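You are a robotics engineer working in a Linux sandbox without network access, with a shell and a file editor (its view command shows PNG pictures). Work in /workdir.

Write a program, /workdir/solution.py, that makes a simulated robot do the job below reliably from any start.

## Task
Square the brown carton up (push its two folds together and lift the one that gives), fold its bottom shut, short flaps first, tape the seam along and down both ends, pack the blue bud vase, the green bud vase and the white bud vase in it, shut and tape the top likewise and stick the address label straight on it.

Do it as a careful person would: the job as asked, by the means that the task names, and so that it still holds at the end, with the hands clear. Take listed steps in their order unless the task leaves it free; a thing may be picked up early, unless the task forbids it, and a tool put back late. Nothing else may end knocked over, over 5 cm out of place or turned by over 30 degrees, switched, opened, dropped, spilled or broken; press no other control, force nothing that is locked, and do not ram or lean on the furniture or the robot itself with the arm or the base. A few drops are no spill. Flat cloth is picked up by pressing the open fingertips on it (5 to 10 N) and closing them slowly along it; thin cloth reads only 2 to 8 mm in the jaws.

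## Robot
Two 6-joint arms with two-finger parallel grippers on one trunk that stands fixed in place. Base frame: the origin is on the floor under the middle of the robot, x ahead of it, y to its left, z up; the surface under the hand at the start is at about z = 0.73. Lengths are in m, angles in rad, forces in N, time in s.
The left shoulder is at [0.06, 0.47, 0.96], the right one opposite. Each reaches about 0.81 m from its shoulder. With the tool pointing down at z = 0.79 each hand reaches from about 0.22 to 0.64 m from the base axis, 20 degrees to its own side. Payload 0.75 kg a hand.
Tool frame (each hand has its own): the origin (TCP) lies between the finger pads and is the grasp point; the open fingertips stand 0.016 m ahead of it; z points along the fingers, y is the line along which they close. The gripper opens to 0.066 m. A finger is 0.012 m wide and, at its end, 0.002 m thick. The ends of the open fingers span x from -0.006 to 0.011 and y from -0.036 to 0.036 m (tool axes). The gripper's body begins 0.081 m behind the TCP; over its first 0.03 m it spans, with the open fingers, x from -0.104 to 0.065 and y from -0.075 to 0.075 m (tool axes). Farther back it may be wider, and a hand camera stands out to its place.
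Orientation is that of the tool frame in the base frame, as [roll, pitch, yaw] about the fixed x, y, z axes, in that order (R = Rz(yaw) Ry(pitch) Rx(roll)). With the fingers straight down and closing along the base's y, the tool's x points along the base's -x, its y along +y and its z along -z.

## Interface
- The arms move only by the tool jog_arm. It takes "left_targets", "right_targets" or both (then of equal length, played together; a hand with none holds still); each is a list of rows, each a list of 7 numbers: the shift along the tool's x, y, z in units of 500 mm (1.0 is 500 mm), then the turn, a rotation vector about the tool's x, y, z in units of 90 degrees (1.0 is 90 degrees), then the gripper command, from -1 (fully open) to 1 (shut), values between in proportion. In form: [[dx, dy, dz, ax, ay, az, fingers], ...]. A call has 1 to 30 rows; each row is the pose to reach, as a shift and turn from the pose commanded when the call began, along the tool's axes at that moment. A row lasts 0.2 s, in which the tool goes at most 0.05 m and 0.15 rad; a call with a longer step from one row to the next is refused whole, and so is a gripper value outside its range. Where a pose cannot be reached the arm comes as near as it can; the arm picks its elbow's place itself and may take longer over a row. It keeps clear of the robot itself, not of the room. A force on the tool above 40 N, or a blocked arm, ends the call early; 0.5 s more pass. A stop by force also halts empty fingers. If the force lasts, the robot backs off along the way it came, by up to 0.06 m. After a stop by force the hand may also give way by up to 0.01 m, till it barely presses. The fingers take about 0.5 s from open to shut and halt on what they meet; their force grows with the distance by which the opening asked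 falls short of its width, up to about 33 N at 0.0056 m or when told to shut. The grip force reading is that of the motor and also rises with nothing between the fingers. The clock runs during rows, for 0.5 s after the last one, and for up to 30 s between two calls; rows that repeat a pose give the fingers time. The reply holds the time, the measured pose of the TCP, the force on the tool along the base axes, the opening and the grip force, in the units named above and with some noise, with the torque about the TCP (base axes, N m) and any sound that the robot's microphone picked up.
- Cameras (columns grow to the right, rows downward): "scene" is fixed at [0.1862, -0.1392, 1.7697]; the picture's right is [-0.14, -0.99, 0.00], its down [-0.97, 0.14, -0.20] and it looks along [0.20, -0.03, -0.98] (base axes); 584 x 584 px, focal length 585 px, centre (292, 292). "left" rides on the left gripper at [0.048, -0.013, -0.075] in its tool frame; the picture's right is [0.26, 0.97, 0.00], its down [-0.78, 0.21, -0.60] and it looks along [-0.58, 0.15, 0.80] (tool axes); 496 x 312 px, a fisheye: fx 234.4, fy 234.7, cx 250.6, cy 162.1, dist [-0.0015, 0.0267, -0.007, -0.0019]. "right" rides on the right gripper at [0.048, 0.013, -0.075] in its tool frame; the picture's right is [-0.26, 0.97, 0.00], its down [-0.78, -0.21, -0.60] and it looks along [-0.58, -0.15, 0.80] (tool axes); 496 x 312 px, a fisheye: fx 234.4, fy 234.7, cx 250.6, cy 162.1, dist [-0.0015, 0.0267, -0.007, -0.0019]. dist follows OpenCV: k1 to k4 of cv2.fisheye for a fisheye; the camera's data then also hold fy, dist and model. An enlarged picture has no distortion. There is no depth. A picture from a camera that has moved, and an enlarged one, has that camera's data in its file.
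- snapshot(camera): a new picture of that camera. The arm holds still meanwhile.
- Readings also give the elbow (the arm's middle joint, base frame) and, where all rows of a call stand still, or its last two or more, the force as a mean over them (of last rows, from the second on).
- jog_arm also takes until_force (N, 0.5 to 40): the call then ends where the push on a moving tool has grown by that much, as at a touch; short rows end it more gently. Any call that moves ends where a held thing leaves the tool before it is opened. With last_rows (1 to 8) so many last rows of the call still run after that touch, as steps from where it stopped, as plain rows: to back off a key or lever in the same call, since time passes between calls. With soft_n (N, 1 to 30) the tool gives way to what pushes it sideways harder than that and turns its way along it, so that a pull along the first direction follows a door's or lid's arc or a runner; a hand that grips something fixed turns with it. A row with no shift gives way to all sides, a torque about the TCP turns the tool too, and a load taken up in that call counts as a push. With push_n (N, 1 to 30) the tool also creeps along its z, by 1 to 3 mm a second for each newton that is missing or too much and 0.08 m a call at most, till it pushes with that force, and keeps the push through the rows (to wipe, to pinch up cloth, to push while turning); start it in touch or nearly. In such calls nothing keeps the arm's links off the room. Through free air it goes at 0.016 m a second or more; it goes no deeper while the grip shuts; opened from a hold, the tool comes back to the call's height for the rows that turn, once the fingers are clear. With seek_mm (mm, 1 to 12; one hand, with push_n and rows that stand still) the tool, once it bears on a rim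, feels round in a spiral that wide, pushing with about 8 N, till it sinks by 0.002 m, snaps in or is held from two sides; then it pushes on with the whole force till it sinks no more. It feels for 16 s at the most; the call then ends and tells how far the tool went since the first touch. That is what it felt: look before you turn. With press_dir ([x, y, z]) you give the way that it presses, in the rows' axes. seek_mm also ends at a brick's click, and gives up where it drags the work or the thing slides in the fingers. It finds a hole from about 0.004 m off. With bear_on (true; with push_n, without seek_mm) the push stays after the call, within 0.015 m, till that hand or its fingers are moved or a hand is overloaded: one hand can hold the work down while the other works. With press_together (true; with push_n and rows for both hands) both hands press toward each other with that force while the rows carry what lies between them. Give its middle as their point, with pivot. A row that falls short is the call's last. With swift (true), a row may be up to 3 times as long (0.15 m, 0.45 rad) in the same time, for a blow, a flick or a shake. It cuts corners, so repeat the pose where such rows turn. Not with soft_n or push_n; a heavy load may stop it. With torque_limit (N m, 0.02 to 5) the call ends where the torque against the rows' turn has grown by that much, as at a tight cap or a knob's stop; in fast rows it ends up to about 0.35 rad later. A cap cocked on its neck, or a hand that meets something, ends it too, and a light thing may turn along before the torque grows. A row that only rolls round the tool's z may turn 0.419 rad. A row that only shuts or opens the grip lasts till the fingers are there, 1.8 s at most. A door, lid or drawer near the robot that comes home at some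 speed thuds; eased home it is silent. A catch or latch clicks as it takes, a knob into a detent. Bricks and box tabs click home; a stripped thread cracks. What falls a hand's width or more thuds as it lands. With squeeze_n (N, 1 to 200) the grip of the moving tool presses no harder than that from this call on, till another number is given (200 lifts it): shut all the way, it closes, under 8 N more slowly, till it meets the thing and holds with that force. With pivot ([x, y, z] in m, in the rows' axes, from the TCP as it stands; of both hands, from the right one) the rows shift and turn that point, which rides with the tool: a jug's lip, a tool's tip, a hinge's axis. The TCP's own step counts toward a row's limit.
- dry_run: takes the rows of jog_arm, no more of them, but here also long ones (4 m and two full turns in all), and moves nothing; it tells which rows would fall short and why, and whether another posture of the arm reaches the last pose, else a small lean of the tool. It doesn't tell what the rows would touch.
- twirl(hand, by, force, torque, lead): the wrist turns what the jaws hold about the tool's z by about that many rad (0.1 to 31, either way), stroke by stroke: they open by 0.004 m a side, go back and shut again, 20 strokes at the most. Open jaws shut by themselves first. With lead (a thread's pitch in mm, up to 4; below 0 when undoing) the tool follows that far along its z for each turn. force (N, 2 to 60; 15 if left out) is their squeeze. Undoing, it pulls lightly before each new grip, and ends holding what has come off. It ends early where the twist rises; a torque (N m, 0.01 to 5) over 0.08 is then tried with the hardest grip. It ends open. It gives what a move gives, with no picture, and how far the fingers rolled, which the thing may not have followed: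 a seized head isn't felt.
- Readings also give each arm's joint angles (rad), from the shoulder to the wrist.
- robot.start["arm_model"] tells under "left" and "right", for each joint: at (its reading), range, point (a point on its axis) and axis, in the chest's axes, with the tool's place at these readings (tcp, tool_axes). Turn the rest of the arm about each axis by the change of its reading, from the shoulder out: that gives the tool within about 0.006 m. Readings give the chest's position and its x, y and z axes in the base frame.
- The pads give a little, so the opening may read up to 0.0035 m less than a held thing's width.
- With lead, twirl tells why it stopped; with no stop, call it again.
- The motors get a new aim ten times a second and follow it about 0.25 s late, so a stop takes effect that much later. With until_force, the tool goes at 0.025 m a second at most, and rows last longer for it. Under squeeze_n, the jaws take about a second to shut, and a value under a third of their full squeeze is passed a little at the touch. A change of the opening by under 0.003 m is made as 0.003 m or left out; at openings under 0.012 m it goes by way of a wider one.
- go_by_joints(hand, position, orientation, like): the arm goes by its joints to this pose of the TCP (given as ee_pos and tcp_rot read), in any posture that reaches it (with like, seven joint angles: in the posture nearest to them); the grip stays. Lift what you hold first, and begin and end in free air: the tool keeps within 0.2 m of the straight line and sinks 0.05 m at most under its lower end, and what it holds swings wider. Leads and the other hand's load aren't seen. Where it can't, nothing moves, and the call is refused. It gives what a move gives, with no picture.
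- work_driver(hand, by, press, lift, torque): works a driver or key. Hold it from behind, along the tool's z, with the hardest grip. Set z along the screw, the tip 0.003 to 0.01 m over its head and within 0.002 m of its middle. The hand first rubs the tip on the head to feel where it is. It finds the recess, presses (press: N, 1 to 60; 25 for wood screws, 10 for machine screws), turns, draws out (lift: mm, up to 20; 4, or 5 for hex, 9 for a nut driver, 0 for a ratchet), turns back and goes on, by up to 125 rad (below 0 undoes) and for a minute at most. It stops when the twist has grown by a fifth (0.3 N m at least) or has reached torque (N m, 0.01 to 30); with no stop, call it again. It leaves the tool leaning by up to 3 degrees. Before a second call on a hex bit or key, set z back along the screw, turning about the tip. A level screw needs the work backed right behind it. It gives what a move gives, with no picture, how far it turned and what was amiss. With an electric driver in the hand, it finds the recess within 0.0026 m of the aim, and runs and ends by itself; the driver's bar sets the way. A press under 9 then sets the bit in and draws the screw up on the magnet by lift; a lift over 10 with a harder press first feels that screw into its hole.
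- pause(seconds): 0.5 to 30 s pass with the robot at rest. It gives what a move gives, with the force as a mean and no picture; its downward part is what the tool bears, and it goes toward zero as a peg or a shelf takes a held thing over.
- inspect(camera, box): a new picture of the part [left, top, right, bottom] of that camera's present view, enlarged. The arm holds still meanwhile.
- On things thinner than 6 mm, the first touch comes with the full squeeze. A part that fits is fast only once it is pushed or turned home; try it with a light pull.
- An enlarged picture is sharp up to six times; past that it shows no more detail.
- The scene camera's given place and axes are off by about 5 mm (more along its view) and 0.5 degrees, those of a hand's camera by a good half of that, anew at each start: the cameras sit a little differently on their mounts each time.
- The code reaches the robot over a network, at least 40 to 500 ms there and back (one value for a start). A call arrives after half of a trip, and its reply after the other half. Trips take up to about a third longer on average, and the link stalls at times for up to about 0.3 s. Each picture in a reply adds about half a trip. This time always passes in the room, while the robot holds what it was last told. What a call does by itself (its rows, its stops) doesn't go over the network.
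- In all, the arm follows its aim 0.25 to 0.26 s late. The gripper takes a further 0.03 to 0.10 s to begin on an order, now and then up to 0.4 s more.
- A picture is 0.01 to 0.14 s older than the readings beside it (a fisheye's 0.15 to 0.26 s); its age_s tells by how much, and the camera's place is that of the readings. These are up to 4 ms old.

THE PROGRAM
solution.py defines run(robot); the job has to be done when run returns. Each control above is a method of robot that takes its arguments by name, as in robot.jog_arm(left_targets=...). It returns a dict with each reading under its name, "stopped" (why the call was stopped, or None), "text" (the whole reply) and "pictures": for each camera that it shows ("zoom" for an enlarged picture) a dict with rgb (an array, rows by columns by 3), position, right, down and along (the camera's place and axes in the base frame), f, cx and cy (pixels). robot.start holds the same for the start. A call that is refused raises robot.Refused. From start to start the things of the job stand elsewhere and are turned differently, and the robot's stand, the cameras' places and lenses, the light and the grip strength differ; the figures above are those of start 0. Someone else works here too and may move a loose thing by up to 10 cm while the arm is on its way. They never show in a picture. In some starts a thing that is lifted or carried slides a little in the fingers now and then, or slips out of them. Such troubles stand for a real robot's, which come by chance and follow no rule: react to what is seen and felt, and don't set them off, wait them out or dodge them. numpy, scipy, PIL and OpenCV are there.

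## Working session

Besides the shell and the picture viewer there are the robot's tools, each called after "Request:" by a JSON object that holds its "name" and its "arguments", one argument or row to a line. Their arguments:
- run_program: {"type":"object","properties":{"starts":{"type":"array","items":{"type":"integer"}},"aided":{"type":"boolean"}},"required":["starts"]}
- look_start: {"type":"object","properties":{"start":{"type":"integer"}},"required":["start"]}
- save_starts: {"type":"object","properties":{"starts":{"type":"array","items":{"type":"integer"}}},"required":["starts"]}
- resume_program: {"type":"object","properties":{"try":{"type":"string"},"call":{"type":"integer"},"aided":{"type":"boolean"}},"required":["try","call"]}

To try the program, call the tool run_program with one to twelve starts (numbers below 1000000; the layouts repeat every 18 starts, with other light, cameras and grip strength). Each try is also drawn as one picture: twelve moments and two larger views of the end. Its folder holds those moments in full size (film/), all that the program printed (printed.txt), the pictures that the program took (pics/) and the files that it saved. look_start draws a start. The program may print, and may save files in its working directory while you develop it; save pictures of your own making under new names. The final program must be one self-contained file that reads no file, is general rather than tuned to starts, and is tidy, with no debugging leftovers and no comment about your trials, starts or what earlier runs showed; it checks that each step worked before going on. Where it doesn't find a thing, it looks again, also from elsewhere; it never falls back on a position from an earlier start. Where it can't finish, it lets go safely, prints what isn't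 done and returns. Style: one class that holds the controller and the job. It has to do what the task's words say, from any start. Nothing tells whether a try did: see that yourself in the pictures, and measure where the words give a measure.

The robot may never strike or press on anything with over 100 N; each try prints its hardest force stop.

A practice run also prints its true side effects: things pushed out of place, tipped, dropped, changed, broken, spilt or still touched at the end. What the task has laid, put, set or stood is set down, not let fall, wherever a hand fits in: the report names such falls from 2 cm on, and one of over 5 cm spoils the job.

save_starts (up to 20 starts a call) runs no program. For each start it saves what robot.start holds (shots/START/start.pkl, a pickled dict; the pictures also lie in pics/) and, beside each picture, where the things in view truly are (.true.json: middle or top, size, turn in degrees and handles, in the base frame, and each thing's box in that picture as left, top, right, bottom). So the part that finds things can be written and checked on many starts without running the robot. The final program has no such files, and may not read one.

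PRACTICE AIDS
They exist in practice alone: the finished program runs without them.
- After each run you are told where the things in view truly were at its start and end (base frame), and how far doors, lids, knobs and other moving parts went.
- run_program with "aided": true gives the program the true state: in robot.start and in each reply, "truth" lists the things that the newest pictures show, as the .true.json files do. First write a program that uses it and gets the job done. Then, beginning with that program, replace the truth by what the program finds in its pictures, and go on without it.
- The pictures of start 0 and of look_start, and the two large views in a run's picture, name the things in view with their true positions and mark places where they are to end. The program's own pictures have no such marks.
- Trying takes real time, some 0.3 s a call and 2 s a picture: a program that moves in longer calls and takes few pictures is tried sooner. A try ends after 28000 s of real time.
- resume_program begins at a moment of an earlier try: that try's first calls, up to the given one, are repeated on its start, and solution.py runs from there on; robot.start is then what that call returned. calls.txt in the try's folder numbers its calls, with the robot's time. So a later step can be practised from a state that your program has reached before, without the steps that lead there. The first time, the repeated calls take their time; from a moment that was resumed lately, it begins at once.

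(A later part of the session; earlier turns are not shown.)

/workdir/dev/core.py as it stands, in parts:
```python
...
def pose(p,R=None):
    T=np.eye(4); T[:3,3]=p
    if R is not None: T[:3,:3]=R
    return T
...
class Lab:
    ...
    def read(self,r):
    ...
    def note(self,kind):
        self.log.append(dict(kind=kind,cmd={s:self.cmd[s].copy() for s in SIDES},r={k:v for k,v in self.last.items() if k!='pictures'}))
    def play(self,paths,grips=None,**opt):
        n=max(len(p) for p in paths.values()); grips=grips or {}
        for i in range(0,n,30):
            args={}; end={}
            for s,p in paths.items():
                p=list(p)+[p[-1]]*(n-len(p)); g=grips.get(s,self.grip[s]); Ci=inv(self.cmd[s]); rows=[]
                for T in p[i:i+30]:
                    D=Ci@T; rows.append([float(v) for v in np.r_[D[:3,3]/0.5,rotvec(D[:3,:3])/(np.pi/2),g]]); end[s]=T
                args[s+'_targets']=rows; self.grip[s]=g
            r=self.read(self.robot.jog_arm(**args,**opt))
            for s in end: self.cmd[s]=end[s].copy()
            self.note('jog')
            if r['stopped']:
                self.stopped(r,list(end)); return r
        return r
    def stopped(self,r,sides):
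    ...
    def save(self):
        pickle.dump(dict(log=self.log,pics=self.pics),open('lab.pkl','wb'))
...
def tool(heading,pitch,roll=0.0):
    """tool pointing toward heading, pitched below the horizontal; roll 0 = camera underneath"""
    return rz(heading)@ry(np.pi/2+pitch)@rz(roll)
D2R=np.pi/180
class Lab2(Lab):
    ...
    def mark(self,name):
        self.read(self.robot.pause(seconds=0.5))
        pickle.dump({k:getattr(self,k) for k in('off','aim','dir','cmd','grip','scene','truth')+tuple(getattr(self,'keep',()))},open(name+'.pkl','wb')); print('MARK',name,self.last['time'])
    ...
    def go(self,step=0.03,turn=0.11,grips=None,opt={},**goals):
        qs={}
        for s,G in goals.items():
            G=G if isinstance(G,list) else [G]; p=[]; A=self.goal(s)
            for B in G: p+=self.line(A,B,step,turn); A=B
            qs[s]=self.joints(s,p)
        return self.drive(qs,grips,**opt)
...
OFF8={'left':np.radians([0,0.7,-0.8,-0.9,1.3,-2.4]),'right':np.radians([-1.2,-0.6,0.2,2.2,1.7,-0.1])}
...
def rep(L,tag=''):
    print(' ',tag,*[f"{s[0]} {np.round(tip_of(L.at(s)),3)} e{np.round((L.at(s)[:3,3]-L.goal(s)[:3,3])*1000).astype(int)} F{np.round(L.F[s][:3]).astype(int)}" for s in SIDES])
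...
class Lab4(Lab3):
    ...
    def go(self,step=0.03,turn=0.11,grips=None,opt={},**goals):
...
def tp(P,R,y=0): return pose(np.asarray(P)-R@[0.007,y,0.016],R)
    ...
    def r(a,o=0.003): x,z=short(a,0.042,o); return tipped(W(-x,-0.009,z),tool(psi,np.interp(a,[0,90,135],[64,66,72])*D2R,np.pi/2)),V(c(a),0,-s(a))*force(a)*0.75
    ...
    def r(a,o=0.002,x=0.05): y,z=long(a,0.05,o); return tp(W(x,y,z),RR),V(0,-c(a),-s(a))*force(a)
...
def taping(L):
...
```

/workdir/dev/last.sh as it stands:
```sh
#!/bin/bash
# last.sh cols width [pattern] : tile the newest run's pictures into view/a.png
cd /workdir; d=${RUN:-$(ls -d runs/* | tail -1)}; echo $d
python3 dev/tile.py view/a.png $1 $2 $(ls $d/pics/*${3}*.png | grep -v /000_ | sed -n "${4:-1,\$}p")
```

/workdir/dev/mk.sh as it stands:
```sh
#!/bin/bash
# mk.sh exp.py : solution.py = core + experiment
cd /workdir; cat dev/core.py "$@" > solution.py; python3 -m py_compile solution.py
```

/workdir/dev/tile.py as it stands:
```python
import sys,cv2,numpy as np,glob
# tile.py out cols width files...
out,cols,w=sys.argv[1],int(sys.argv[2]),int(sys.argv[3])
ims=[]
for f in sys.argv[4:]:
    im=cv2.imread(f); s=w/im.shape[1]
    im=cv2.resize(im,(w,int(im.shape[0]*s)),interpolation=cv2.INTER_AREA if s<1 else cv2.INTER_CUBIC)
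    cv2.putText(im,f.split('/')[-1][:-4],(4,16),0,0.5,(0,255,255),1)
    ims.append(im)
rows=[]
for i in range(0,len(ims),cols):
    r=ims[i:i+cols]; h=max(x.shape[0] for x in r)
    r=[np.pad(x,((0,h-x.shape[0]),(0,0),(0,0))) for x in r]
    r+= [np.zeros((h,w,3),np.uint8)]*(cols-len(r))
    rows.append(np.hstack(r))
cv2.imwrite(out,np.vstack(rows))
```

Request:
{"name": "resume_program", "arguments": {
  "try": "047_start8",
  "call": 84,
  "aided": true
}}

```text
start 8: the program ran to its end; ended at 203 s after 35 calls; force stops 0; side effects: parcel gun is still touched; picture: runs/048_start8/film.png
truly, at the start (base frame, m): brown carton middle [0.401, -0.127, 0.732], turned -82.0 degrees; bud vase middle [0.348, 0.215, 0.777], turned 75.0 degrees; brown carton inside top [0.359, -0.133, 0.798], turned -82.0 degrees; bud vase middle [0.331, 0.12, 0.777], turned 75.0 degrees; bud vase middle [0.42, 0.15, 0.777], turned 75.0 degrees; address label middle [0.538, 0.106, 0.805], turned -89.0 degrees; brown carton left wall middle [0.396, -0.092, 0.738], turned to 2.0 degrees (shut 90.0, open 0.0); brown carton front bottom flap middle [0.321, -0.138, 0.732], turned to 0.0 degrees (shut 90.0, open 0.0); brown carton left bottom flap middle [0.319, -0.103, 0.738], turned to 0.0 degrees (shut 90.0, open 0.0); brown carton back wall middle [0.42, -0.255, 0.74], turned to 178.0 degrees (shut 90.0, open 0.0); brown carton back bottom flap middle [0.339, -0.267, 0.74], turned to 0.0 degrees (shut 90.0, open 0.0); brown carton left top flap middle [0.473, -0.081, 0.738], turned to 0.0 degrees (shut 90.0, open 0.0); brown carton front top flap middle [0.482, -0.115, 0.732], turned to 0.0 degrees (shut 90.0, open 0.0); vase board middle [0.377, 0.157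, 0.736], turned -105.0 degrees; brown carton back top flap middle [0.5, -0.244, 0.74], turned to 0.0 degrees (shut 90.0, open 0.0); label feeder middle [0.57, 0.106, 0.767], turned -89.0 degrees
truly, at the end (base frame, m): brown carton middle [0.412, -0.264, 0.844], turned -25.0 degrees; bud vase middle [0.348, 0.215, 0.777], turned 75.0 degrees; brown carton inside top [0.44, -0.203, 0.886], turned -25.0 degrees; bud vase middle [0.331, 0.12, 0.777], turned 75.0 degrees; bud vase middle [0.42, 0.15, 0.777], turned 75.0 degrees; address label middle [0.538, 0.106, 0.805], turned -89.0 degrees; red tape gun middle [0.245, -0.112, 0.986], turned -27.0 degrees; brown carton left wall middle [0.348, -0.161, 0.844], turned to 88.7 degrees (shut 90.0, open 0.0); brown carton left bottom flap middle [0.378, -0.176, 0.888], turned to 90.0 degrees (shut 90.0, open 0.0); brown carton back wall middle [0.47, -0.144, 0.844], turned to 91.3 degrees (shut 90.0, open 0.0); brown carton back bottom flap middle [0.456, -0.174, 0.892], turned to 90.3 degrees (shut 90.0, open 0.0); vase board middle [0.377, 0.157, 0.736], turned -105.0 degrees; brown carton left top flap middle [0.348, -0.161, 0.766], turned to -0.0 degrees (shut 90.0, open 0.0); brown carton back top flap middle [0.468, -0.147, 0.763], turned to 6.4 degrees (shut 90.0, open 0.0); brown carton front bottom flap middle [0.426, -0.234, 0.892], turned to 90.3 degrees (shut 90.0, open 0.0); label feeder middle [0.57, 0.106, 0.767], turned -89.0 degrees
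truly, parts that move: brown carton left wall turns from 90 (shut) to 0 (open) degrees: 2 at the start, 2 to 88.7 on the way, 88.7 at the end; brown carton front bottom flap turns from 90 (shut) to 0 (open) degrees: 0 at the start, 0 to 90.4 on the way, 90.3 at the end; brown carton left bottom flap turns from 90 (shut) to 0 (open) degrees: 0 at the start, 0 to 90 on the way, 90 at the end; brown carton back wall turns from 90 (shut) to 0 (open) degrees: 178 at the start, 91.3 to 178 on the way, 91.3 at the end; brown carton back bottom flap turns from 90 (shut) to 0 (open) degrees: 0 at the start, 0 to 90.4 on the way, 90.3 at the end; brown carton left top flap turns from 90 (shut) to 0 (open) degrees: 0 at the start, 0 to 0 on the way, -0 at the end; brown carton front top flap turns from 90 (shut) to 0 (open) degrees: 0 at the start, 0 to 1.4 on the way, 0.7 at the end; brown carton back top flap turns from 90 (shut) to 0 (open) degrees: 0 at the start, 0 to 9.4 on the way, 6.4 at the end
4 -0.005 -0.048] open 0.0219 Fr [-23.  -2.  -7.] e [ 3. -1.  1.]
   >> ['heard: rip']
   box [-0.    -0.    -0.045] yaw 0.2 tilt 0.4 {'fbf': 90.4, 'bbf': 90.4}    gun  slip deg [-1.2  0.1 -0.2] roller err [ 0 -3  0] roller [-0.092 -0.001  0.017] open 0.0219 Fr [8. 0. 7.] e [ 2.  1. -2.]
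f 0
   e [ 1.4 -0.6  0.3] [18.6  3.3  0.2]
f 2
   e [ 0.1 -2.4  0.8] [16.6  3.5  2. ]
f 4
   >> ['heard: rip']
   e [-0.1 -2.1  0.4] [15.1  4.1  3.3]
f 6
   >> ['heard: rip']
   e [-1.6 -1.7 -0.4] [14.5  3.8  4.4]
f 8
   >> ['heard: rip']
   e [-1.5 -1.8 -0.2] [14.1  3.6  7.4]
   >> ['heard: rip']
   box [-0.    -0.001 -0.045] yaw 0.1 tilt 0.5 {'fbf': 90.4, 'bbf': 90.4}    gun  slip deg [ 0.5 -0.4 -0.3] roller err [-1 -3  2] roller [0.008 0.008 0.017] open 0.0219 Fr [12.  3. 12.] e [-6. -1. -1.]
   box [-0.    -0.001 -0.045] yaw 0.1 tilt 0.4 {'bbf': 90.4, 'fbf': 90.4}    gun  slip deg [ 0.7 -0.4 -0.5] roller err [-1 -3  1] roller [0.009 0.008 0.017] open 0.0219 Fr [10.  3. 10.] e [-7. -1. -1.]
   >> ['heard: rip, rip']
   box [-0.    -0.001 -0.045] yaw -0.0 tilt 0.6 {'bbf': 90.4, 'fbf': 90.4}    gun  slip deg [-0.  -1.3  1.6] roller err [0 2 7] roller [0.082 0.005 0.017] open 0.0219 Fr [ 2. -0. 12.] e [-1.  2. -3.]
MARK edge 185.7
   >> ['heard: rip']
   box [-0.001  0.001 -0.044] yaw -0.1 tilt 0.0 {'bbf': 90.4, 'fbf': 90.3}    gun  slip deg [ 0.9 -0.6  0.5] roller err [ 1 -3  6] roller [ 0.118  0.004 -0.003] open 0.0219 Fr [1. 2. 3.] e [ 1.  1. -4.]
   box [-0.003  0.001 -0.044] yaw -0.2 tilt 0.1 {'bbf': 90.4, 'fbf': 90.3}    gun  slip deg [ 1.1 -0.5  0.2] roller err [ 0 -3  5] roller [ 0.114  0.007 -0.061] open 0.0219 Fr [0. 3. 1.] e [ 2. -1. -4.]
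   box [-0.004  0.001 -0.044] yaw -0.4 tilt 0.2 {'bbf': 90.3, 'fbf': 90.3}    gun  slip deg [ 1.  -1.   0.2] roller err [ 0 -3  6] roller [ 0.114  0.004 -0.051] open 0.0219 Fr [-2. 14. -9.] e [2. 0. 5.]
   box [-0.006  0.001 -0.044] yaw -0.6 tilt 0.1 {'bbf': 90.3, 'fbf': 90.3}    gun  slip deg [ 1.4 -1.  -0.1] roller err [-1 -3  5] roller [ 0.116  0.    -0.049] open 0.0219 Fr [ -2.   2. -12.] e [2. 1. 6.]
   box [-0.027  0.002 -0.044] yaw -0.4 tilt 0.1 {'bbf': 90.3, 'fbf': 90.3}    gun  slip deg [ 1.6 -0.9 -0.1] roller err [ 0 -3  4] roller [ 0.114 -0.003 -0.049] open 0.0219 Fr [ 3. -1. -7.] e [2. 3. 7.]
   >> ['heard: snap']
   box [-0.027  0.002 -0.044] yaw -0.4 tilt 0.1 {'bbf': 90.3, 'fbf': 90.3}    gun  slip deg [ 0.2 -1.2 -0.3] roller err [-1 -3  7] roller [ 0.164  0.003 -0.05 ] open 0.0219 Fr [ -0. -13.  -3.] e [1. 4. 0.]
```

```bash
cd /workdir; cut -c1-200 runs/048_start8/printed.txt | head -22; dev/last.sh 4 380 '' '3,$'
```

```text
   box [ 0.    -0.    -0.045] yaw 0.2 tilt 0.4 {'fbf': 90.4, 'bbf': 90.4}    gun  slip deg [ 1.9  0.1 -0.3] roller err [ 0 -2 -3] roller [-0.134 -0.005 -0.048] open 0.0219 Fr [-23.  -2.  -7.] e [ 3. -
   >> ['heard: rip']
   box [-0.    -0.    -0.045] yaw 0.2 tilt 0.4 {'fbf': 90.4, 'bbf': 90.4}    gun  slip deg [-1.2  0.1 -0.2] roller err [ 0 -3  0] roller [-0.092 -0.001  0.017] open 0.0219 Fr [8. 0. 7.] e [ 2.  1. -2.
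f 0
   e [ 1.4 -0.6  0.3] [18.6  3.3  0.2]
f 2
   e [ 0.1 -2.4  0.8] [16.6  3.5  2. ]
f 4
   >> ['heard: rip']
   e [-0.1 -2.1  0.4] [15.1  4.1  3.3]
f 6
   >> ['heard: rip']
   e [-1.6 -1.7 -0.4] [14.5  3.8  4.4]
f 8
   >> ['heard: rip']
   e [-1.5 -1.8 -0.2] [14.1  3.6  7.4]
   >> ['heard: rip']
   box [-0.    -0.001 -0.045] yaw 0.1 tilt 0.5 {'fbf': 90.4, 'bbf': 90.4}    gun  slip deg [ 0.5 -0.4 -0.3] roller err [-1 -3  2] roller [0.008 0.008 0.017] open 0.0219 Fr [12.  3. 12.] e [-6. -1. -1.
   box [-0.    -0.001 -0.045] yaw 0.1 tilt 0.4 {'bbf': 90.4, 'fbf': 90.4}    gun  slip deg [ 0.7 -0.4 -0.5] roller err [-1 -3  1] roller [0.009 0.008 0.017] open 0.0219 Fr [10.  3. 10.] e [-7. -1. -1.
   >> ['heard: rip, rip']
   box [-0.    -0.001 -0.045] yaw -0.0 tilt 0.6 {'bbf': 90.4, 'fbf': 90.4}    gun  slip deg [-0.  -1.3  1.6] roller err [0 2 7] roller [0.082 0.005 0.017] open 0.0219 Fr [ 2. -0. 12.] e [-1.  2. -3.]
MARK edge 185.7
runs/048_start8
```

View /workdir/view/a.png

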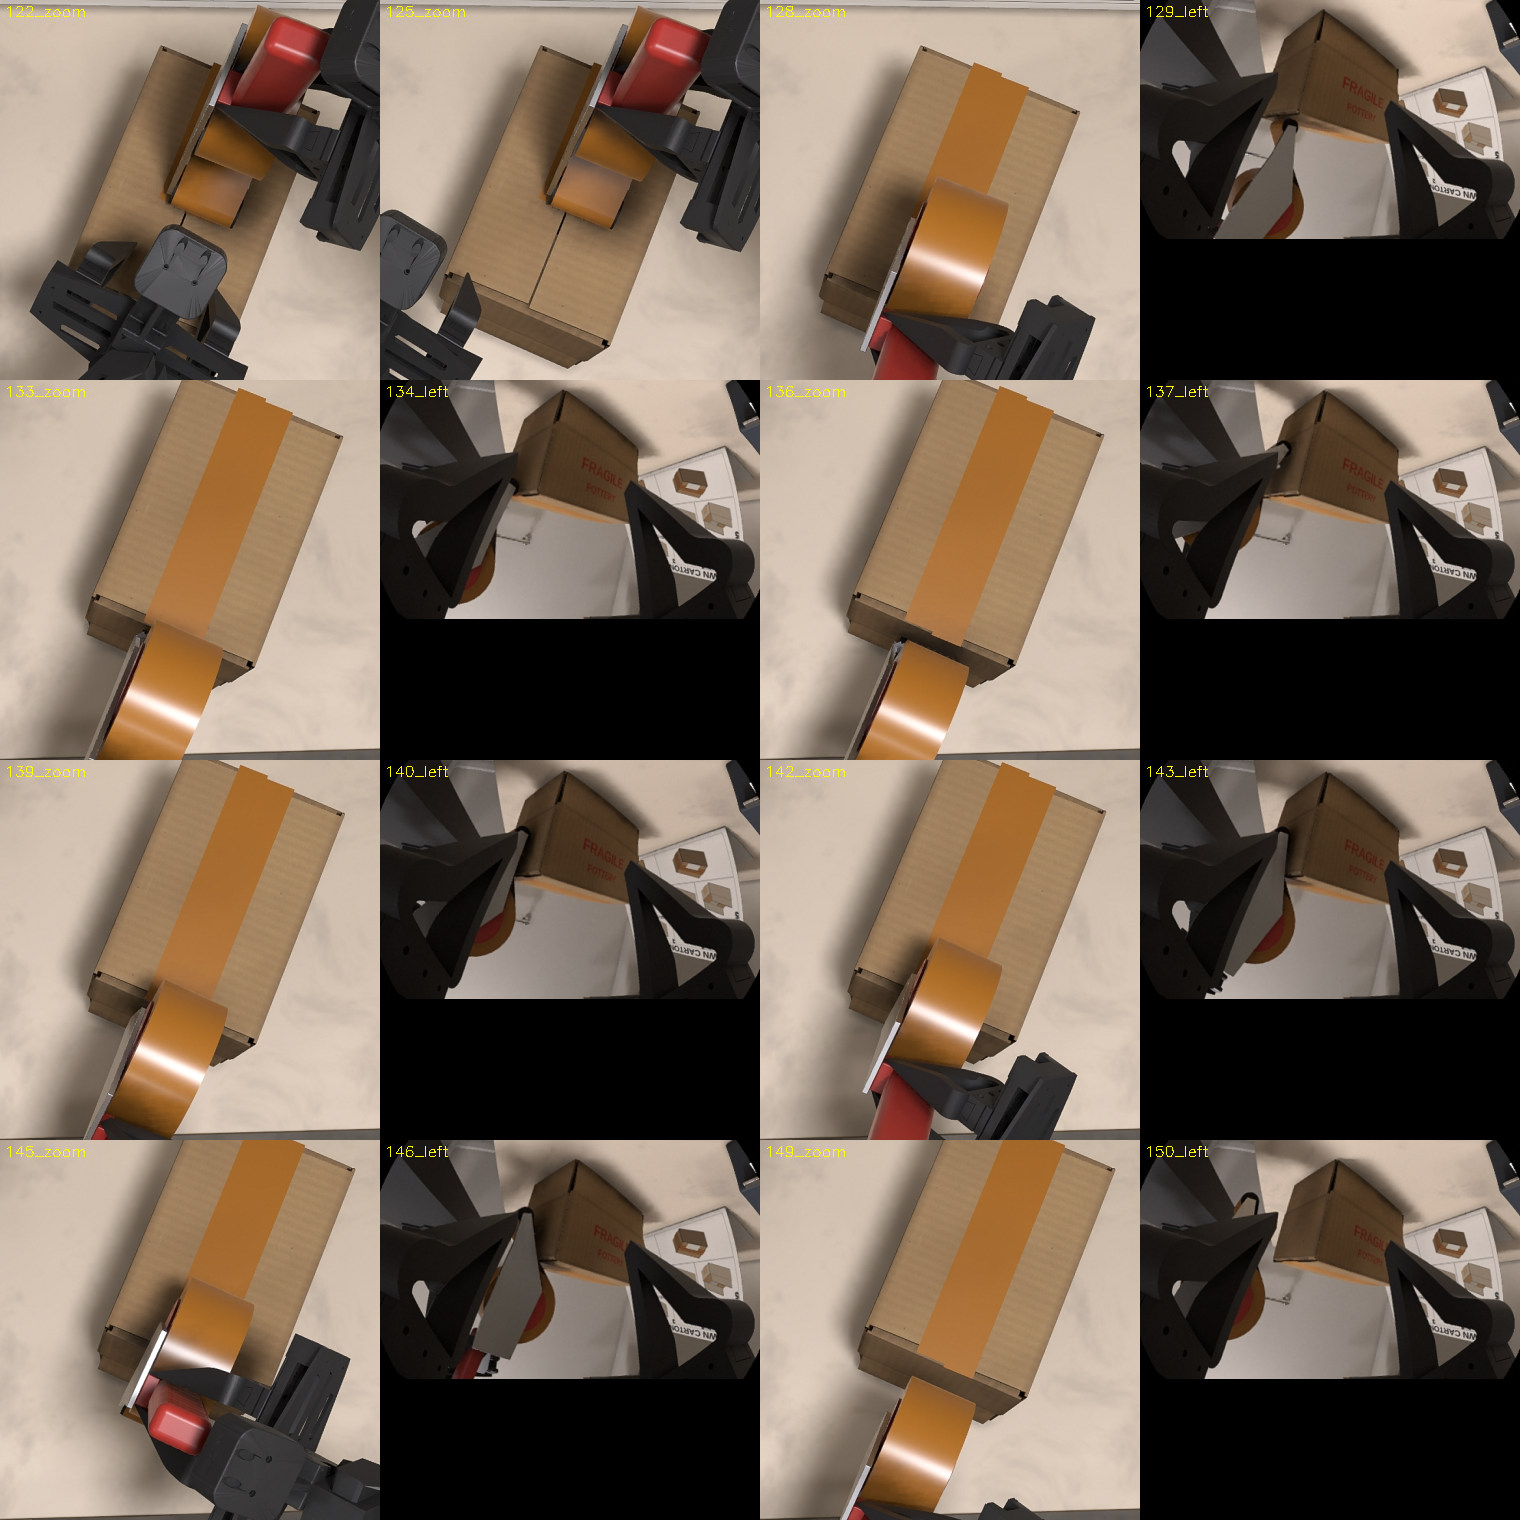

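```bash
cd /workdir; python3 - <<'E'
import cv2,numpy as np
d='runs/048_start8/pics/'
def c(n,x,y,w,h,k): 
    im=cv2.imread(d+n)[y:y+h,x:x+w]; return cv2.resize(im,None,fx=k,fy=k,interpolation=cv2.INTER_CUBIC)
a=[c('136_zoom.png',130,300,270,200,2),c('149_zoom.png',130,260,270,200,2),c('128_zoom.png',230,50,270,200,2)]
b=[c('137_left.png',140,20,135,100,4),c('150_left.png',110,40,135,100,4),c('143_left.png',140,40,135,100,4)]
im=np.vstack([np.hstack(a),np.hstack(b)]); im=(255*(im/255.)**0.7).astype(np.uint8)
cv2.imwrite('view/a.png',im)
E
```

```text
(no output)
```

View /workdir/view/a.png

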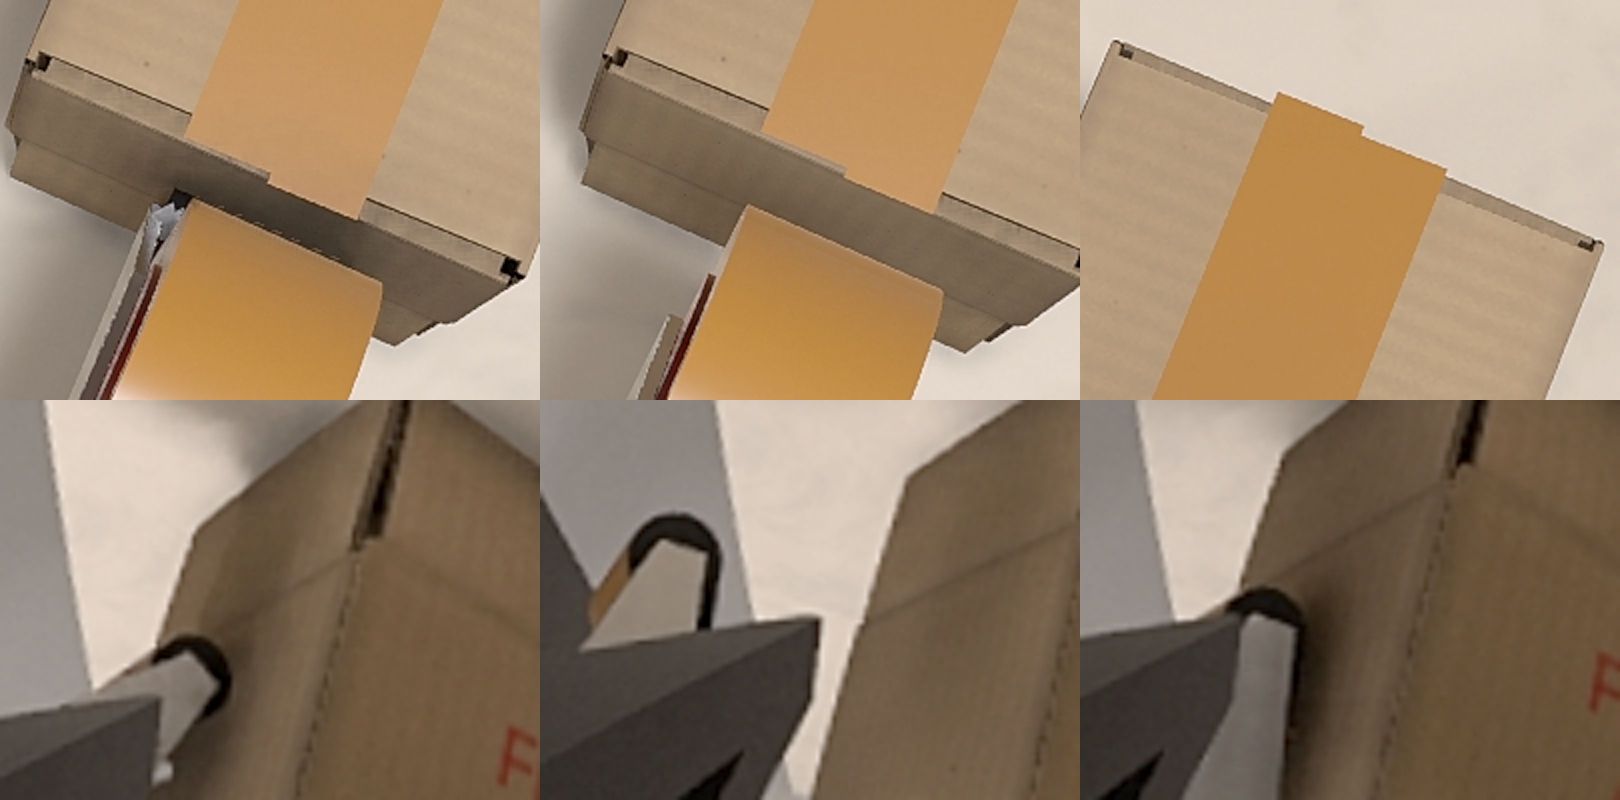

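```bash
cd /workdir; ls runs/047_start8/film | tr '\n' ' '; python3 - <<'E'
import cv2
im=cv2.imread('runs/047_start8/film.png'); print(im.shape)
h=im.shape[0]; cv2.imwrite('view/a.png',cv2.resize(im,None,fx=0.7,fy=0.7,interpolation=cv2.INTER_AREA))
E
```

```text
00_128s.png 01_137s.png 02_137s.png 03_144s.png 04_157s.png 05_157s.png 06_168s.png 07_168s.png 08_177s.png 09_187s.png 10_187s.png 11_188s.png (1000, 1280, 3)
```

View /workdir/view/a.png

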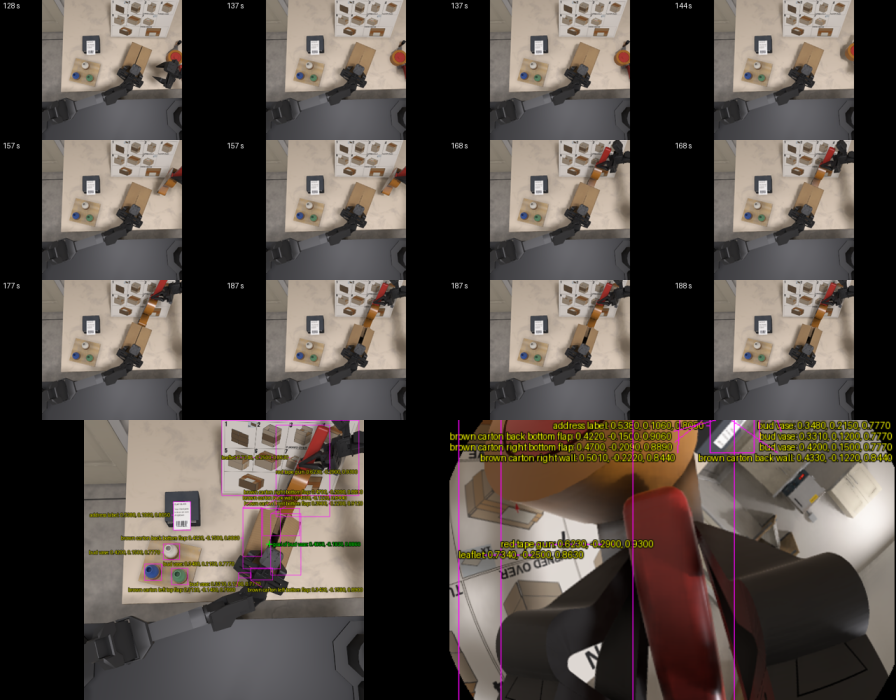

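```bash
cd /workdir
grep pause runs/048_start8/calls.txt | tail -1; python3 - <<'E'
s=open('dev/core.py').read()
s=s.replace("""            self.note('jog')
""","""            self.note('jog')
            if 'heard' in r['text'] and i+30<n: print('   >>',[l for l in r['text'].split('\\n') if 'heard' in l])
""")
open('dev/core.py','w').write(s)
E
cat > dev/e29.py <<'E'
def run(robot):
    L=Lab4(robot,OFF8,'/workdir/runs/048_start8/edge.pkl')
    try:
        F,W,V,g,look=taping(L); look(0)
        RL=tool(-76*D2R,38*D2R,0); P=W(0.0,-0.048,0.005)
        L.go(left=[pose(W(0.08,-0.17,0.05),RL),tp(P+Z*0.03,RL)],grips=dict(left=0.4)); L.go(left=[tp(P,RL),(tp(P,RL),-Z*20)],step=0.01); rep(L); look(0.05)
        L.mark('held')
        L.go(right=[g(0.106,0.017,50,1,-4),g(0.116,0.012,42,-1,-1),g(0.116,0.0,35,-3,0)],step=0.005); look(0.08,0.1)
        L.go(right=[g(0.114,-0.03,35,-3,0)],step=0.006); look(0.08,0.1)
        L.go(right=[g(0.114,-0.03,10,-3,0)],step=0.006); look(0.08,0.1)
        L.go(right=[g(0.114,-0.055,10,-3,0)],step=0.006); look(0.08,0.1)
        for x in(0.125,0.14,0.155,0.17,0.19): L.go(right=[g(x,-0.055,10)],step=0.006); print(x); look(0.08,0.1)
    finally: L.save()
E
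dev/mk.sh dev/e29.py
```

```text
101 185.7 s pause
```

Request:
{"name": "resume_program", "arguments": {
  "try": "048_start8",
  "call": 101,
  "aided": true
}}

```text
start 8: the program ran to its end; ended at 211 s after 23 calls; force stops 0; side effects: parcel back bottom is still touched; parcel gun is still touched; picture: runs/049_start8/film.png
truly, at the start (base frame, m): brown carton middle [0.401, -0.127, 0.732], turned -82.0 degrees; bud vase middle [0.348, 0.215, 0.777], turned 75.0 degrees; brown carton inside top [0.359, -0.133, 0.798], turned -82.0 degrees; bud vase middle [0.331, 0.12, 0.777], turned 75.0 degrees; bud vase middle [0.42, 0.15, 0.777], turned 75.0 degrees; address label middle [0.538, 0.106, 0.805], turned -89.0 degrees; brown carton left wall middle [0.396, -0.092, 0.738], turned to 2.0 degrees (shut 90.0, open 0.0); brown carton front bottom flap middle [0.321, -0.138, 0.732], turned to 0.0 degrees (shut 90.0, open 0.0); brown carton left bottom flap middle [0.319, -0.103, 0.738], turned to 0.0 degrees (shut 90.0, open 0.0); brown carton back wall middle [0.42, -0.255, 0.74], turned to 178.0 degrees (shut 90.0, open 0.0); brown carton back bottom flap middle [0.339, -0.267, 0.74], turned to 0.0 degrees (shut 90.0, open 0.0); brown carton left top flap middle [0.473, -0.081, 0.738], turned to 0.0 degrees (shut 90.0, open 0.0); brown carton front top flap middle [0.482, -0.115, 0.732], turned to 0.0 degrees (shut 90.0, open 0.0); vase board middle [0.377, 0.157, 0.736], turned -105.0 degrees; brown carton back top flap middle [0.5, -0.244, 0.74], turned to 0.0 degrees (shut 90.0, open 0.0); label feeder middle [0.57, 0.106, 0.767], turned -89.0 degrees
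truly, at the end (base frame, m): brown carton middle [0.395, -0.238, 0.844], turned -24.0 degrees; bud vase middle [0.348, 0.215, 0.777], turned 75.0 degrees; brown carton inside top [0.423, -0.176, 0.884], turned -24.0 degrees; bud vase middle [0.331, 0.12, 0.777], turned 75.0 degrees; bud vase middle [0.42, 0.15, 0.777], turned 75.0 degrees; address label middle [0.538, 0.106, 0.805], turned -89.0 degrees; brown carton back bottom flap middle [0.439, -0.147, 0.889], turned to 90.4 degrees (shut 90.0, open 0.0); red tape gun middle [0.123, -0.058, 0.917], turned -25.0 degrees; brown carton back wall middle [0.452, -0.118, 0.84], turned to 91.3 degrees (shut 90.0, open 0.0); brown carton left bottom flap middle [0.361, -0.149, 0.886], turned to 90.0 degrees (shut 90.0, open 0.0); brown carton front bottom flap middle [0.409, -0.207, 0.891], turned to 90.2 degrees (shut 90.0, open 0.0); brown carton right bottom flap middle [0.487, -0.205, 0.886], turned to 90.1 degrees (shut 90.0, open 0.0); brown carton left wall middle [0.331, -0.136, 0.842], turned to 88.7 degrees (shut 90.0, open 0.0); brown carton left top flap middle [0.33, -0.138, 0.764], turned to -0.0 degrees (shut 90.0, open 0.0); brown carton front top flap middle [0.392, -0.243, 0.763], turned to -5.6 degrees (shut 90.0, open 0.0); label feeder middle [0.57, 0.106, 0.767], turned -89.0 degrees
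truly, parts that move: brown carton left wall turns from 90 (shut) to 0 (open) degrees: 2 at the start, 2 to 88.7 on the way, 88.7 at the end; brown carton front bottom flap turns from 90 (shut) to 0 (open) degrees: 0 at the start, 0 to 90.4 on the way, 90.2 at the end; brown carton left bottom flap turns from 90 (shut) to 0 (open) degrees: 0 at the start, 0 to 90 on the way, 90 at the end; brown carton back wall turns from 90 (shut) to 0 (open) degrees: 178 at the start, 91.3 to 178 on the way, 91.3 at the end; brown carton back bottom flap turns from 90 (shut) to 0 (open) degrees: 0 at the start, 0 to 90.4 on the way, 90.4 at the end; brown carton left top flap turns from 90 (shut) to 0 (open) degrees: 0 at the start, 0 to 0 on the way, -0 at the end; brown carton front top flap turns from 90 (shut) to 0 (open) degrees: 0 at the start, -5.8 to 0 on the way, -5.6 at the end; brown carton back top flap turns from 90 (shut) to 0 (open) degrees: 0 at the start, 0 to 0 on the way, 0 at the end
gun  slip deg [-0.1 -1.3  1.3] roller err [1 0 7] roller [0.082 0.005 0.017] open 0.0219 Fr [ 2. -1. 12.] e [-2.  3. -3.]
   l [ 0.435 -0.147  0.892] e[-3  4 -5] F[ 13 -16  25] r [ 0.283 -0.107  1.064] e[-3  4 -5] F[ 2  2 10]
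   box [ 0.    -0.015 -0.047] yaw 0.2 tilt 1.3 {'bbf': 90.4, 'fbf': 90.3}    gun  slip deg [ 0.9 -0.5  1.4] roller err [1 1 4] roller [0.083 0.002 0.014] open 0.0221 Fr [ 2.  2. 10.] e [-3.  4. -5.]
MARK held 191.6
   box [ 0.    -0.015 -0.046] yaw 0.2 tilt 1.8 {'bbf': 90.4, 'fbf': 90.3}    gun  slip deg [ 1.3 -1.1  0.3] roller err [ 0 -3  6] roller [ 0.116  0.005 -0.004] open 0.0219 Fr [-1.  2.  3.] e [ 3.  0. -1.]
   box [ 0.    -0.015 -0.046] yaw 0.2 tilt 1.7 {'bbf': 90.4, 'fbf': 90.3}    gun  slip deg [ 1.1 -0.6  0.1] roller err [ 0 -3  5] roller [ 0.116  0.005 -0.034] open 0.0219 Fr [-2.  4.  4.] e [ 1.  1. -1.]
   box [ 0.    -0.015 -0.046] yaw 0.2 tilt 1.7 {'bbf': 90.4, 'fbf': 90.3}    gun  slip deg [ 1.2 -1.  -0.5] roller err [-1 -6  7] roller [ 0.116  0.004 -0.036] open 0.0219 Fr [ 2. -8.  3.] e [1. 2. 2.]
   >> ["right hand out of reach, approached as far as the arm can: row 4 (row 4: the arm would meet the robot's body; short by 0.007 m and 0.0 rad)"]
   box [ 0.    -0.015 -0.046] yaw 0.2 tilt 1.7 {'bbf': 90.4, 'fbf': 90.3}    gun  slip deg [ 1.3 -0.9 -0.5] roller err [-1 -6  7] roller [ 0.116  0.004 -0.047] open 0.0219 Fr [  1. -10.   3.] e [ 1.  2. 14.]
0.125
   box [ 0.    -0.015 -0.046] yaw 0.2 tilt 1.7 {'bbf': 90.4, 'fbf': 90.3}    gun  slip deg [ 1.4 -1.  -0.6] roller err [ 0 -7  7] roller [ 0.13   0.003 -0.047] open 0.0219 Fr [  5. -10.   4.] e [-2.  5. 15.]
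0.14
   box [ 0.    -0.015 -0.046] yaw 0.2 tilt 1.7 {'bbf': 90.4, 'fbf': 90.3}    gun  slip deg [ 1.5 -0.8 -0.5] roller err [-1 -6  6] roller [ 0.144  0.003 -0.047] open 0.0219 Fr [  5. -11.   2.] e [-1.  4. 14.]
0.155
   box [ 0.    -0.015 -0.046] yaw 0.2 tilt 1.6 {'bbf': 90.4, 'fbf': 90.2}    gun  slip deg [ 1.6 -1.  -0.5] roller err [ 0 -6  7] roller [ 0.158  0.004 -0.048] open 0.0219 Fr [  6. -10.   2.] e [-1.  3. 13.]
   >> ['heard: snap']
0.17
   box [ 0.    -0.015 -0.046] yaw 0.2 tilt 1.6 {'bbf': 90.4, 'fbf': 90.2}    gun  slip deg [ 1.3 -0.4 -0.6] roller err [-1 -7  6] roller [ 0.175  0.002 -0.048] open 0.0219 Fr [  6. -10.   2.] e [-2.  3. 13.]
0.19
   box [ 0.    -0.015 -0.046] yaw 0.3 tilt 1.6 {'bbf': 90.4, 'fbf': 90.2}    gun  slip deg [ 1.5 -0.4 -0.6] roller err [-1 -6  6] roller [ 0.193  0.001 -0.047] open 0.0219 Fr [  7. -11.   2.] e [-0.  3. 14.]
```

```bash
cd /workdir; cut -c1-200 runs/049_start8/printed.txt | head -9; dev/last.sh 4 380 '' '2,$'
```

```text
   box [-0.    -0.001 -0.045] yaw 0.0 tilt 0.6 {'bbf': 90.4, 'fbf': 90.3}    gun  slip deg [-0.1 -1.3  1.3] roller err [1 0 7] roller [0.082 0.005 0.017] open 0.0219 Fr [ 2. -1. 12.] e [-2.  3. -3.]
   l [ 0.435 -0.147  0.892] e[-3  4 -5] F[ 13 -16  25] r [ 0.283 -0.107  1.064] e[-3  4 -5] F[ 2  2 10]
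   box [ 0.    -0.015 -0.047] yaw 0.2 tilt 1.3 {'bbf': 90.4, 'fbf': 90.3}    gun  slip deg [ 0.9 -0.5  1.4] roller err [1 1 4] roller [0.083 0.002 0.014] open 0.0221 Fr [ 2.  2. 10.] e [-3.  4. -5.]
MARK held 191.6
   box [ 0.    -0.015 -0.046] yaw 0.2 tilt 1.8 {'bbf': 90.4, 'fbf': 90.3}    gun  slip deg [ 1.3 -1.1  0.3] roller err [ 0 -3  6] roller [ 0.116  0.005 -0.004] open 0.0219 Fr [-1.  2.  3.] e [ 3.  0. 
   box [ 0.    -0.015 -0.046] yaw 0.2 tilt 1.7 {'bbf': 90.4, 'fbf': 90.3}    gun  slip deg [ 1.1 -0.6  0.1] roller err [ 0 -3  5] roller [ 0.116  0.005 -0.034] open 0.0219 Fr [-2.  4.  4.] e [ 1.  1. 
   box [ 0.    -0.015 -0.046] yaw 0.2 tilt 1.7 {'bbf': 90.4, 'fbf': 90.3}    gun  slip deg [ 1.2 -1.  -0.5] roller err [-1 -6  7] roller [ 0.116  0.004 -0.036] open 0.0219 Fr [ 2. -8.  3.] e [1. 2. 2.
   >> ["right hand out of reach, approached as far as the arm can: row 4 (row 4: the arm would meet the robot's body; short by 0.007 m and 0.0 rad)"]
   box [ 0.    -0.015 -0.046] yaw 0.2 tilt 1.7 {'bbf': 90.4, 'fbf': 90.3}    gun  slip deg [ 1.3 -0.9 -0.5] roller err [-1 -6  7] roller [ 0.116  0.004 -0.047] open 0.0219 Fr [  1. -10.   3.] e [ 1.  
runs/049_start8
```

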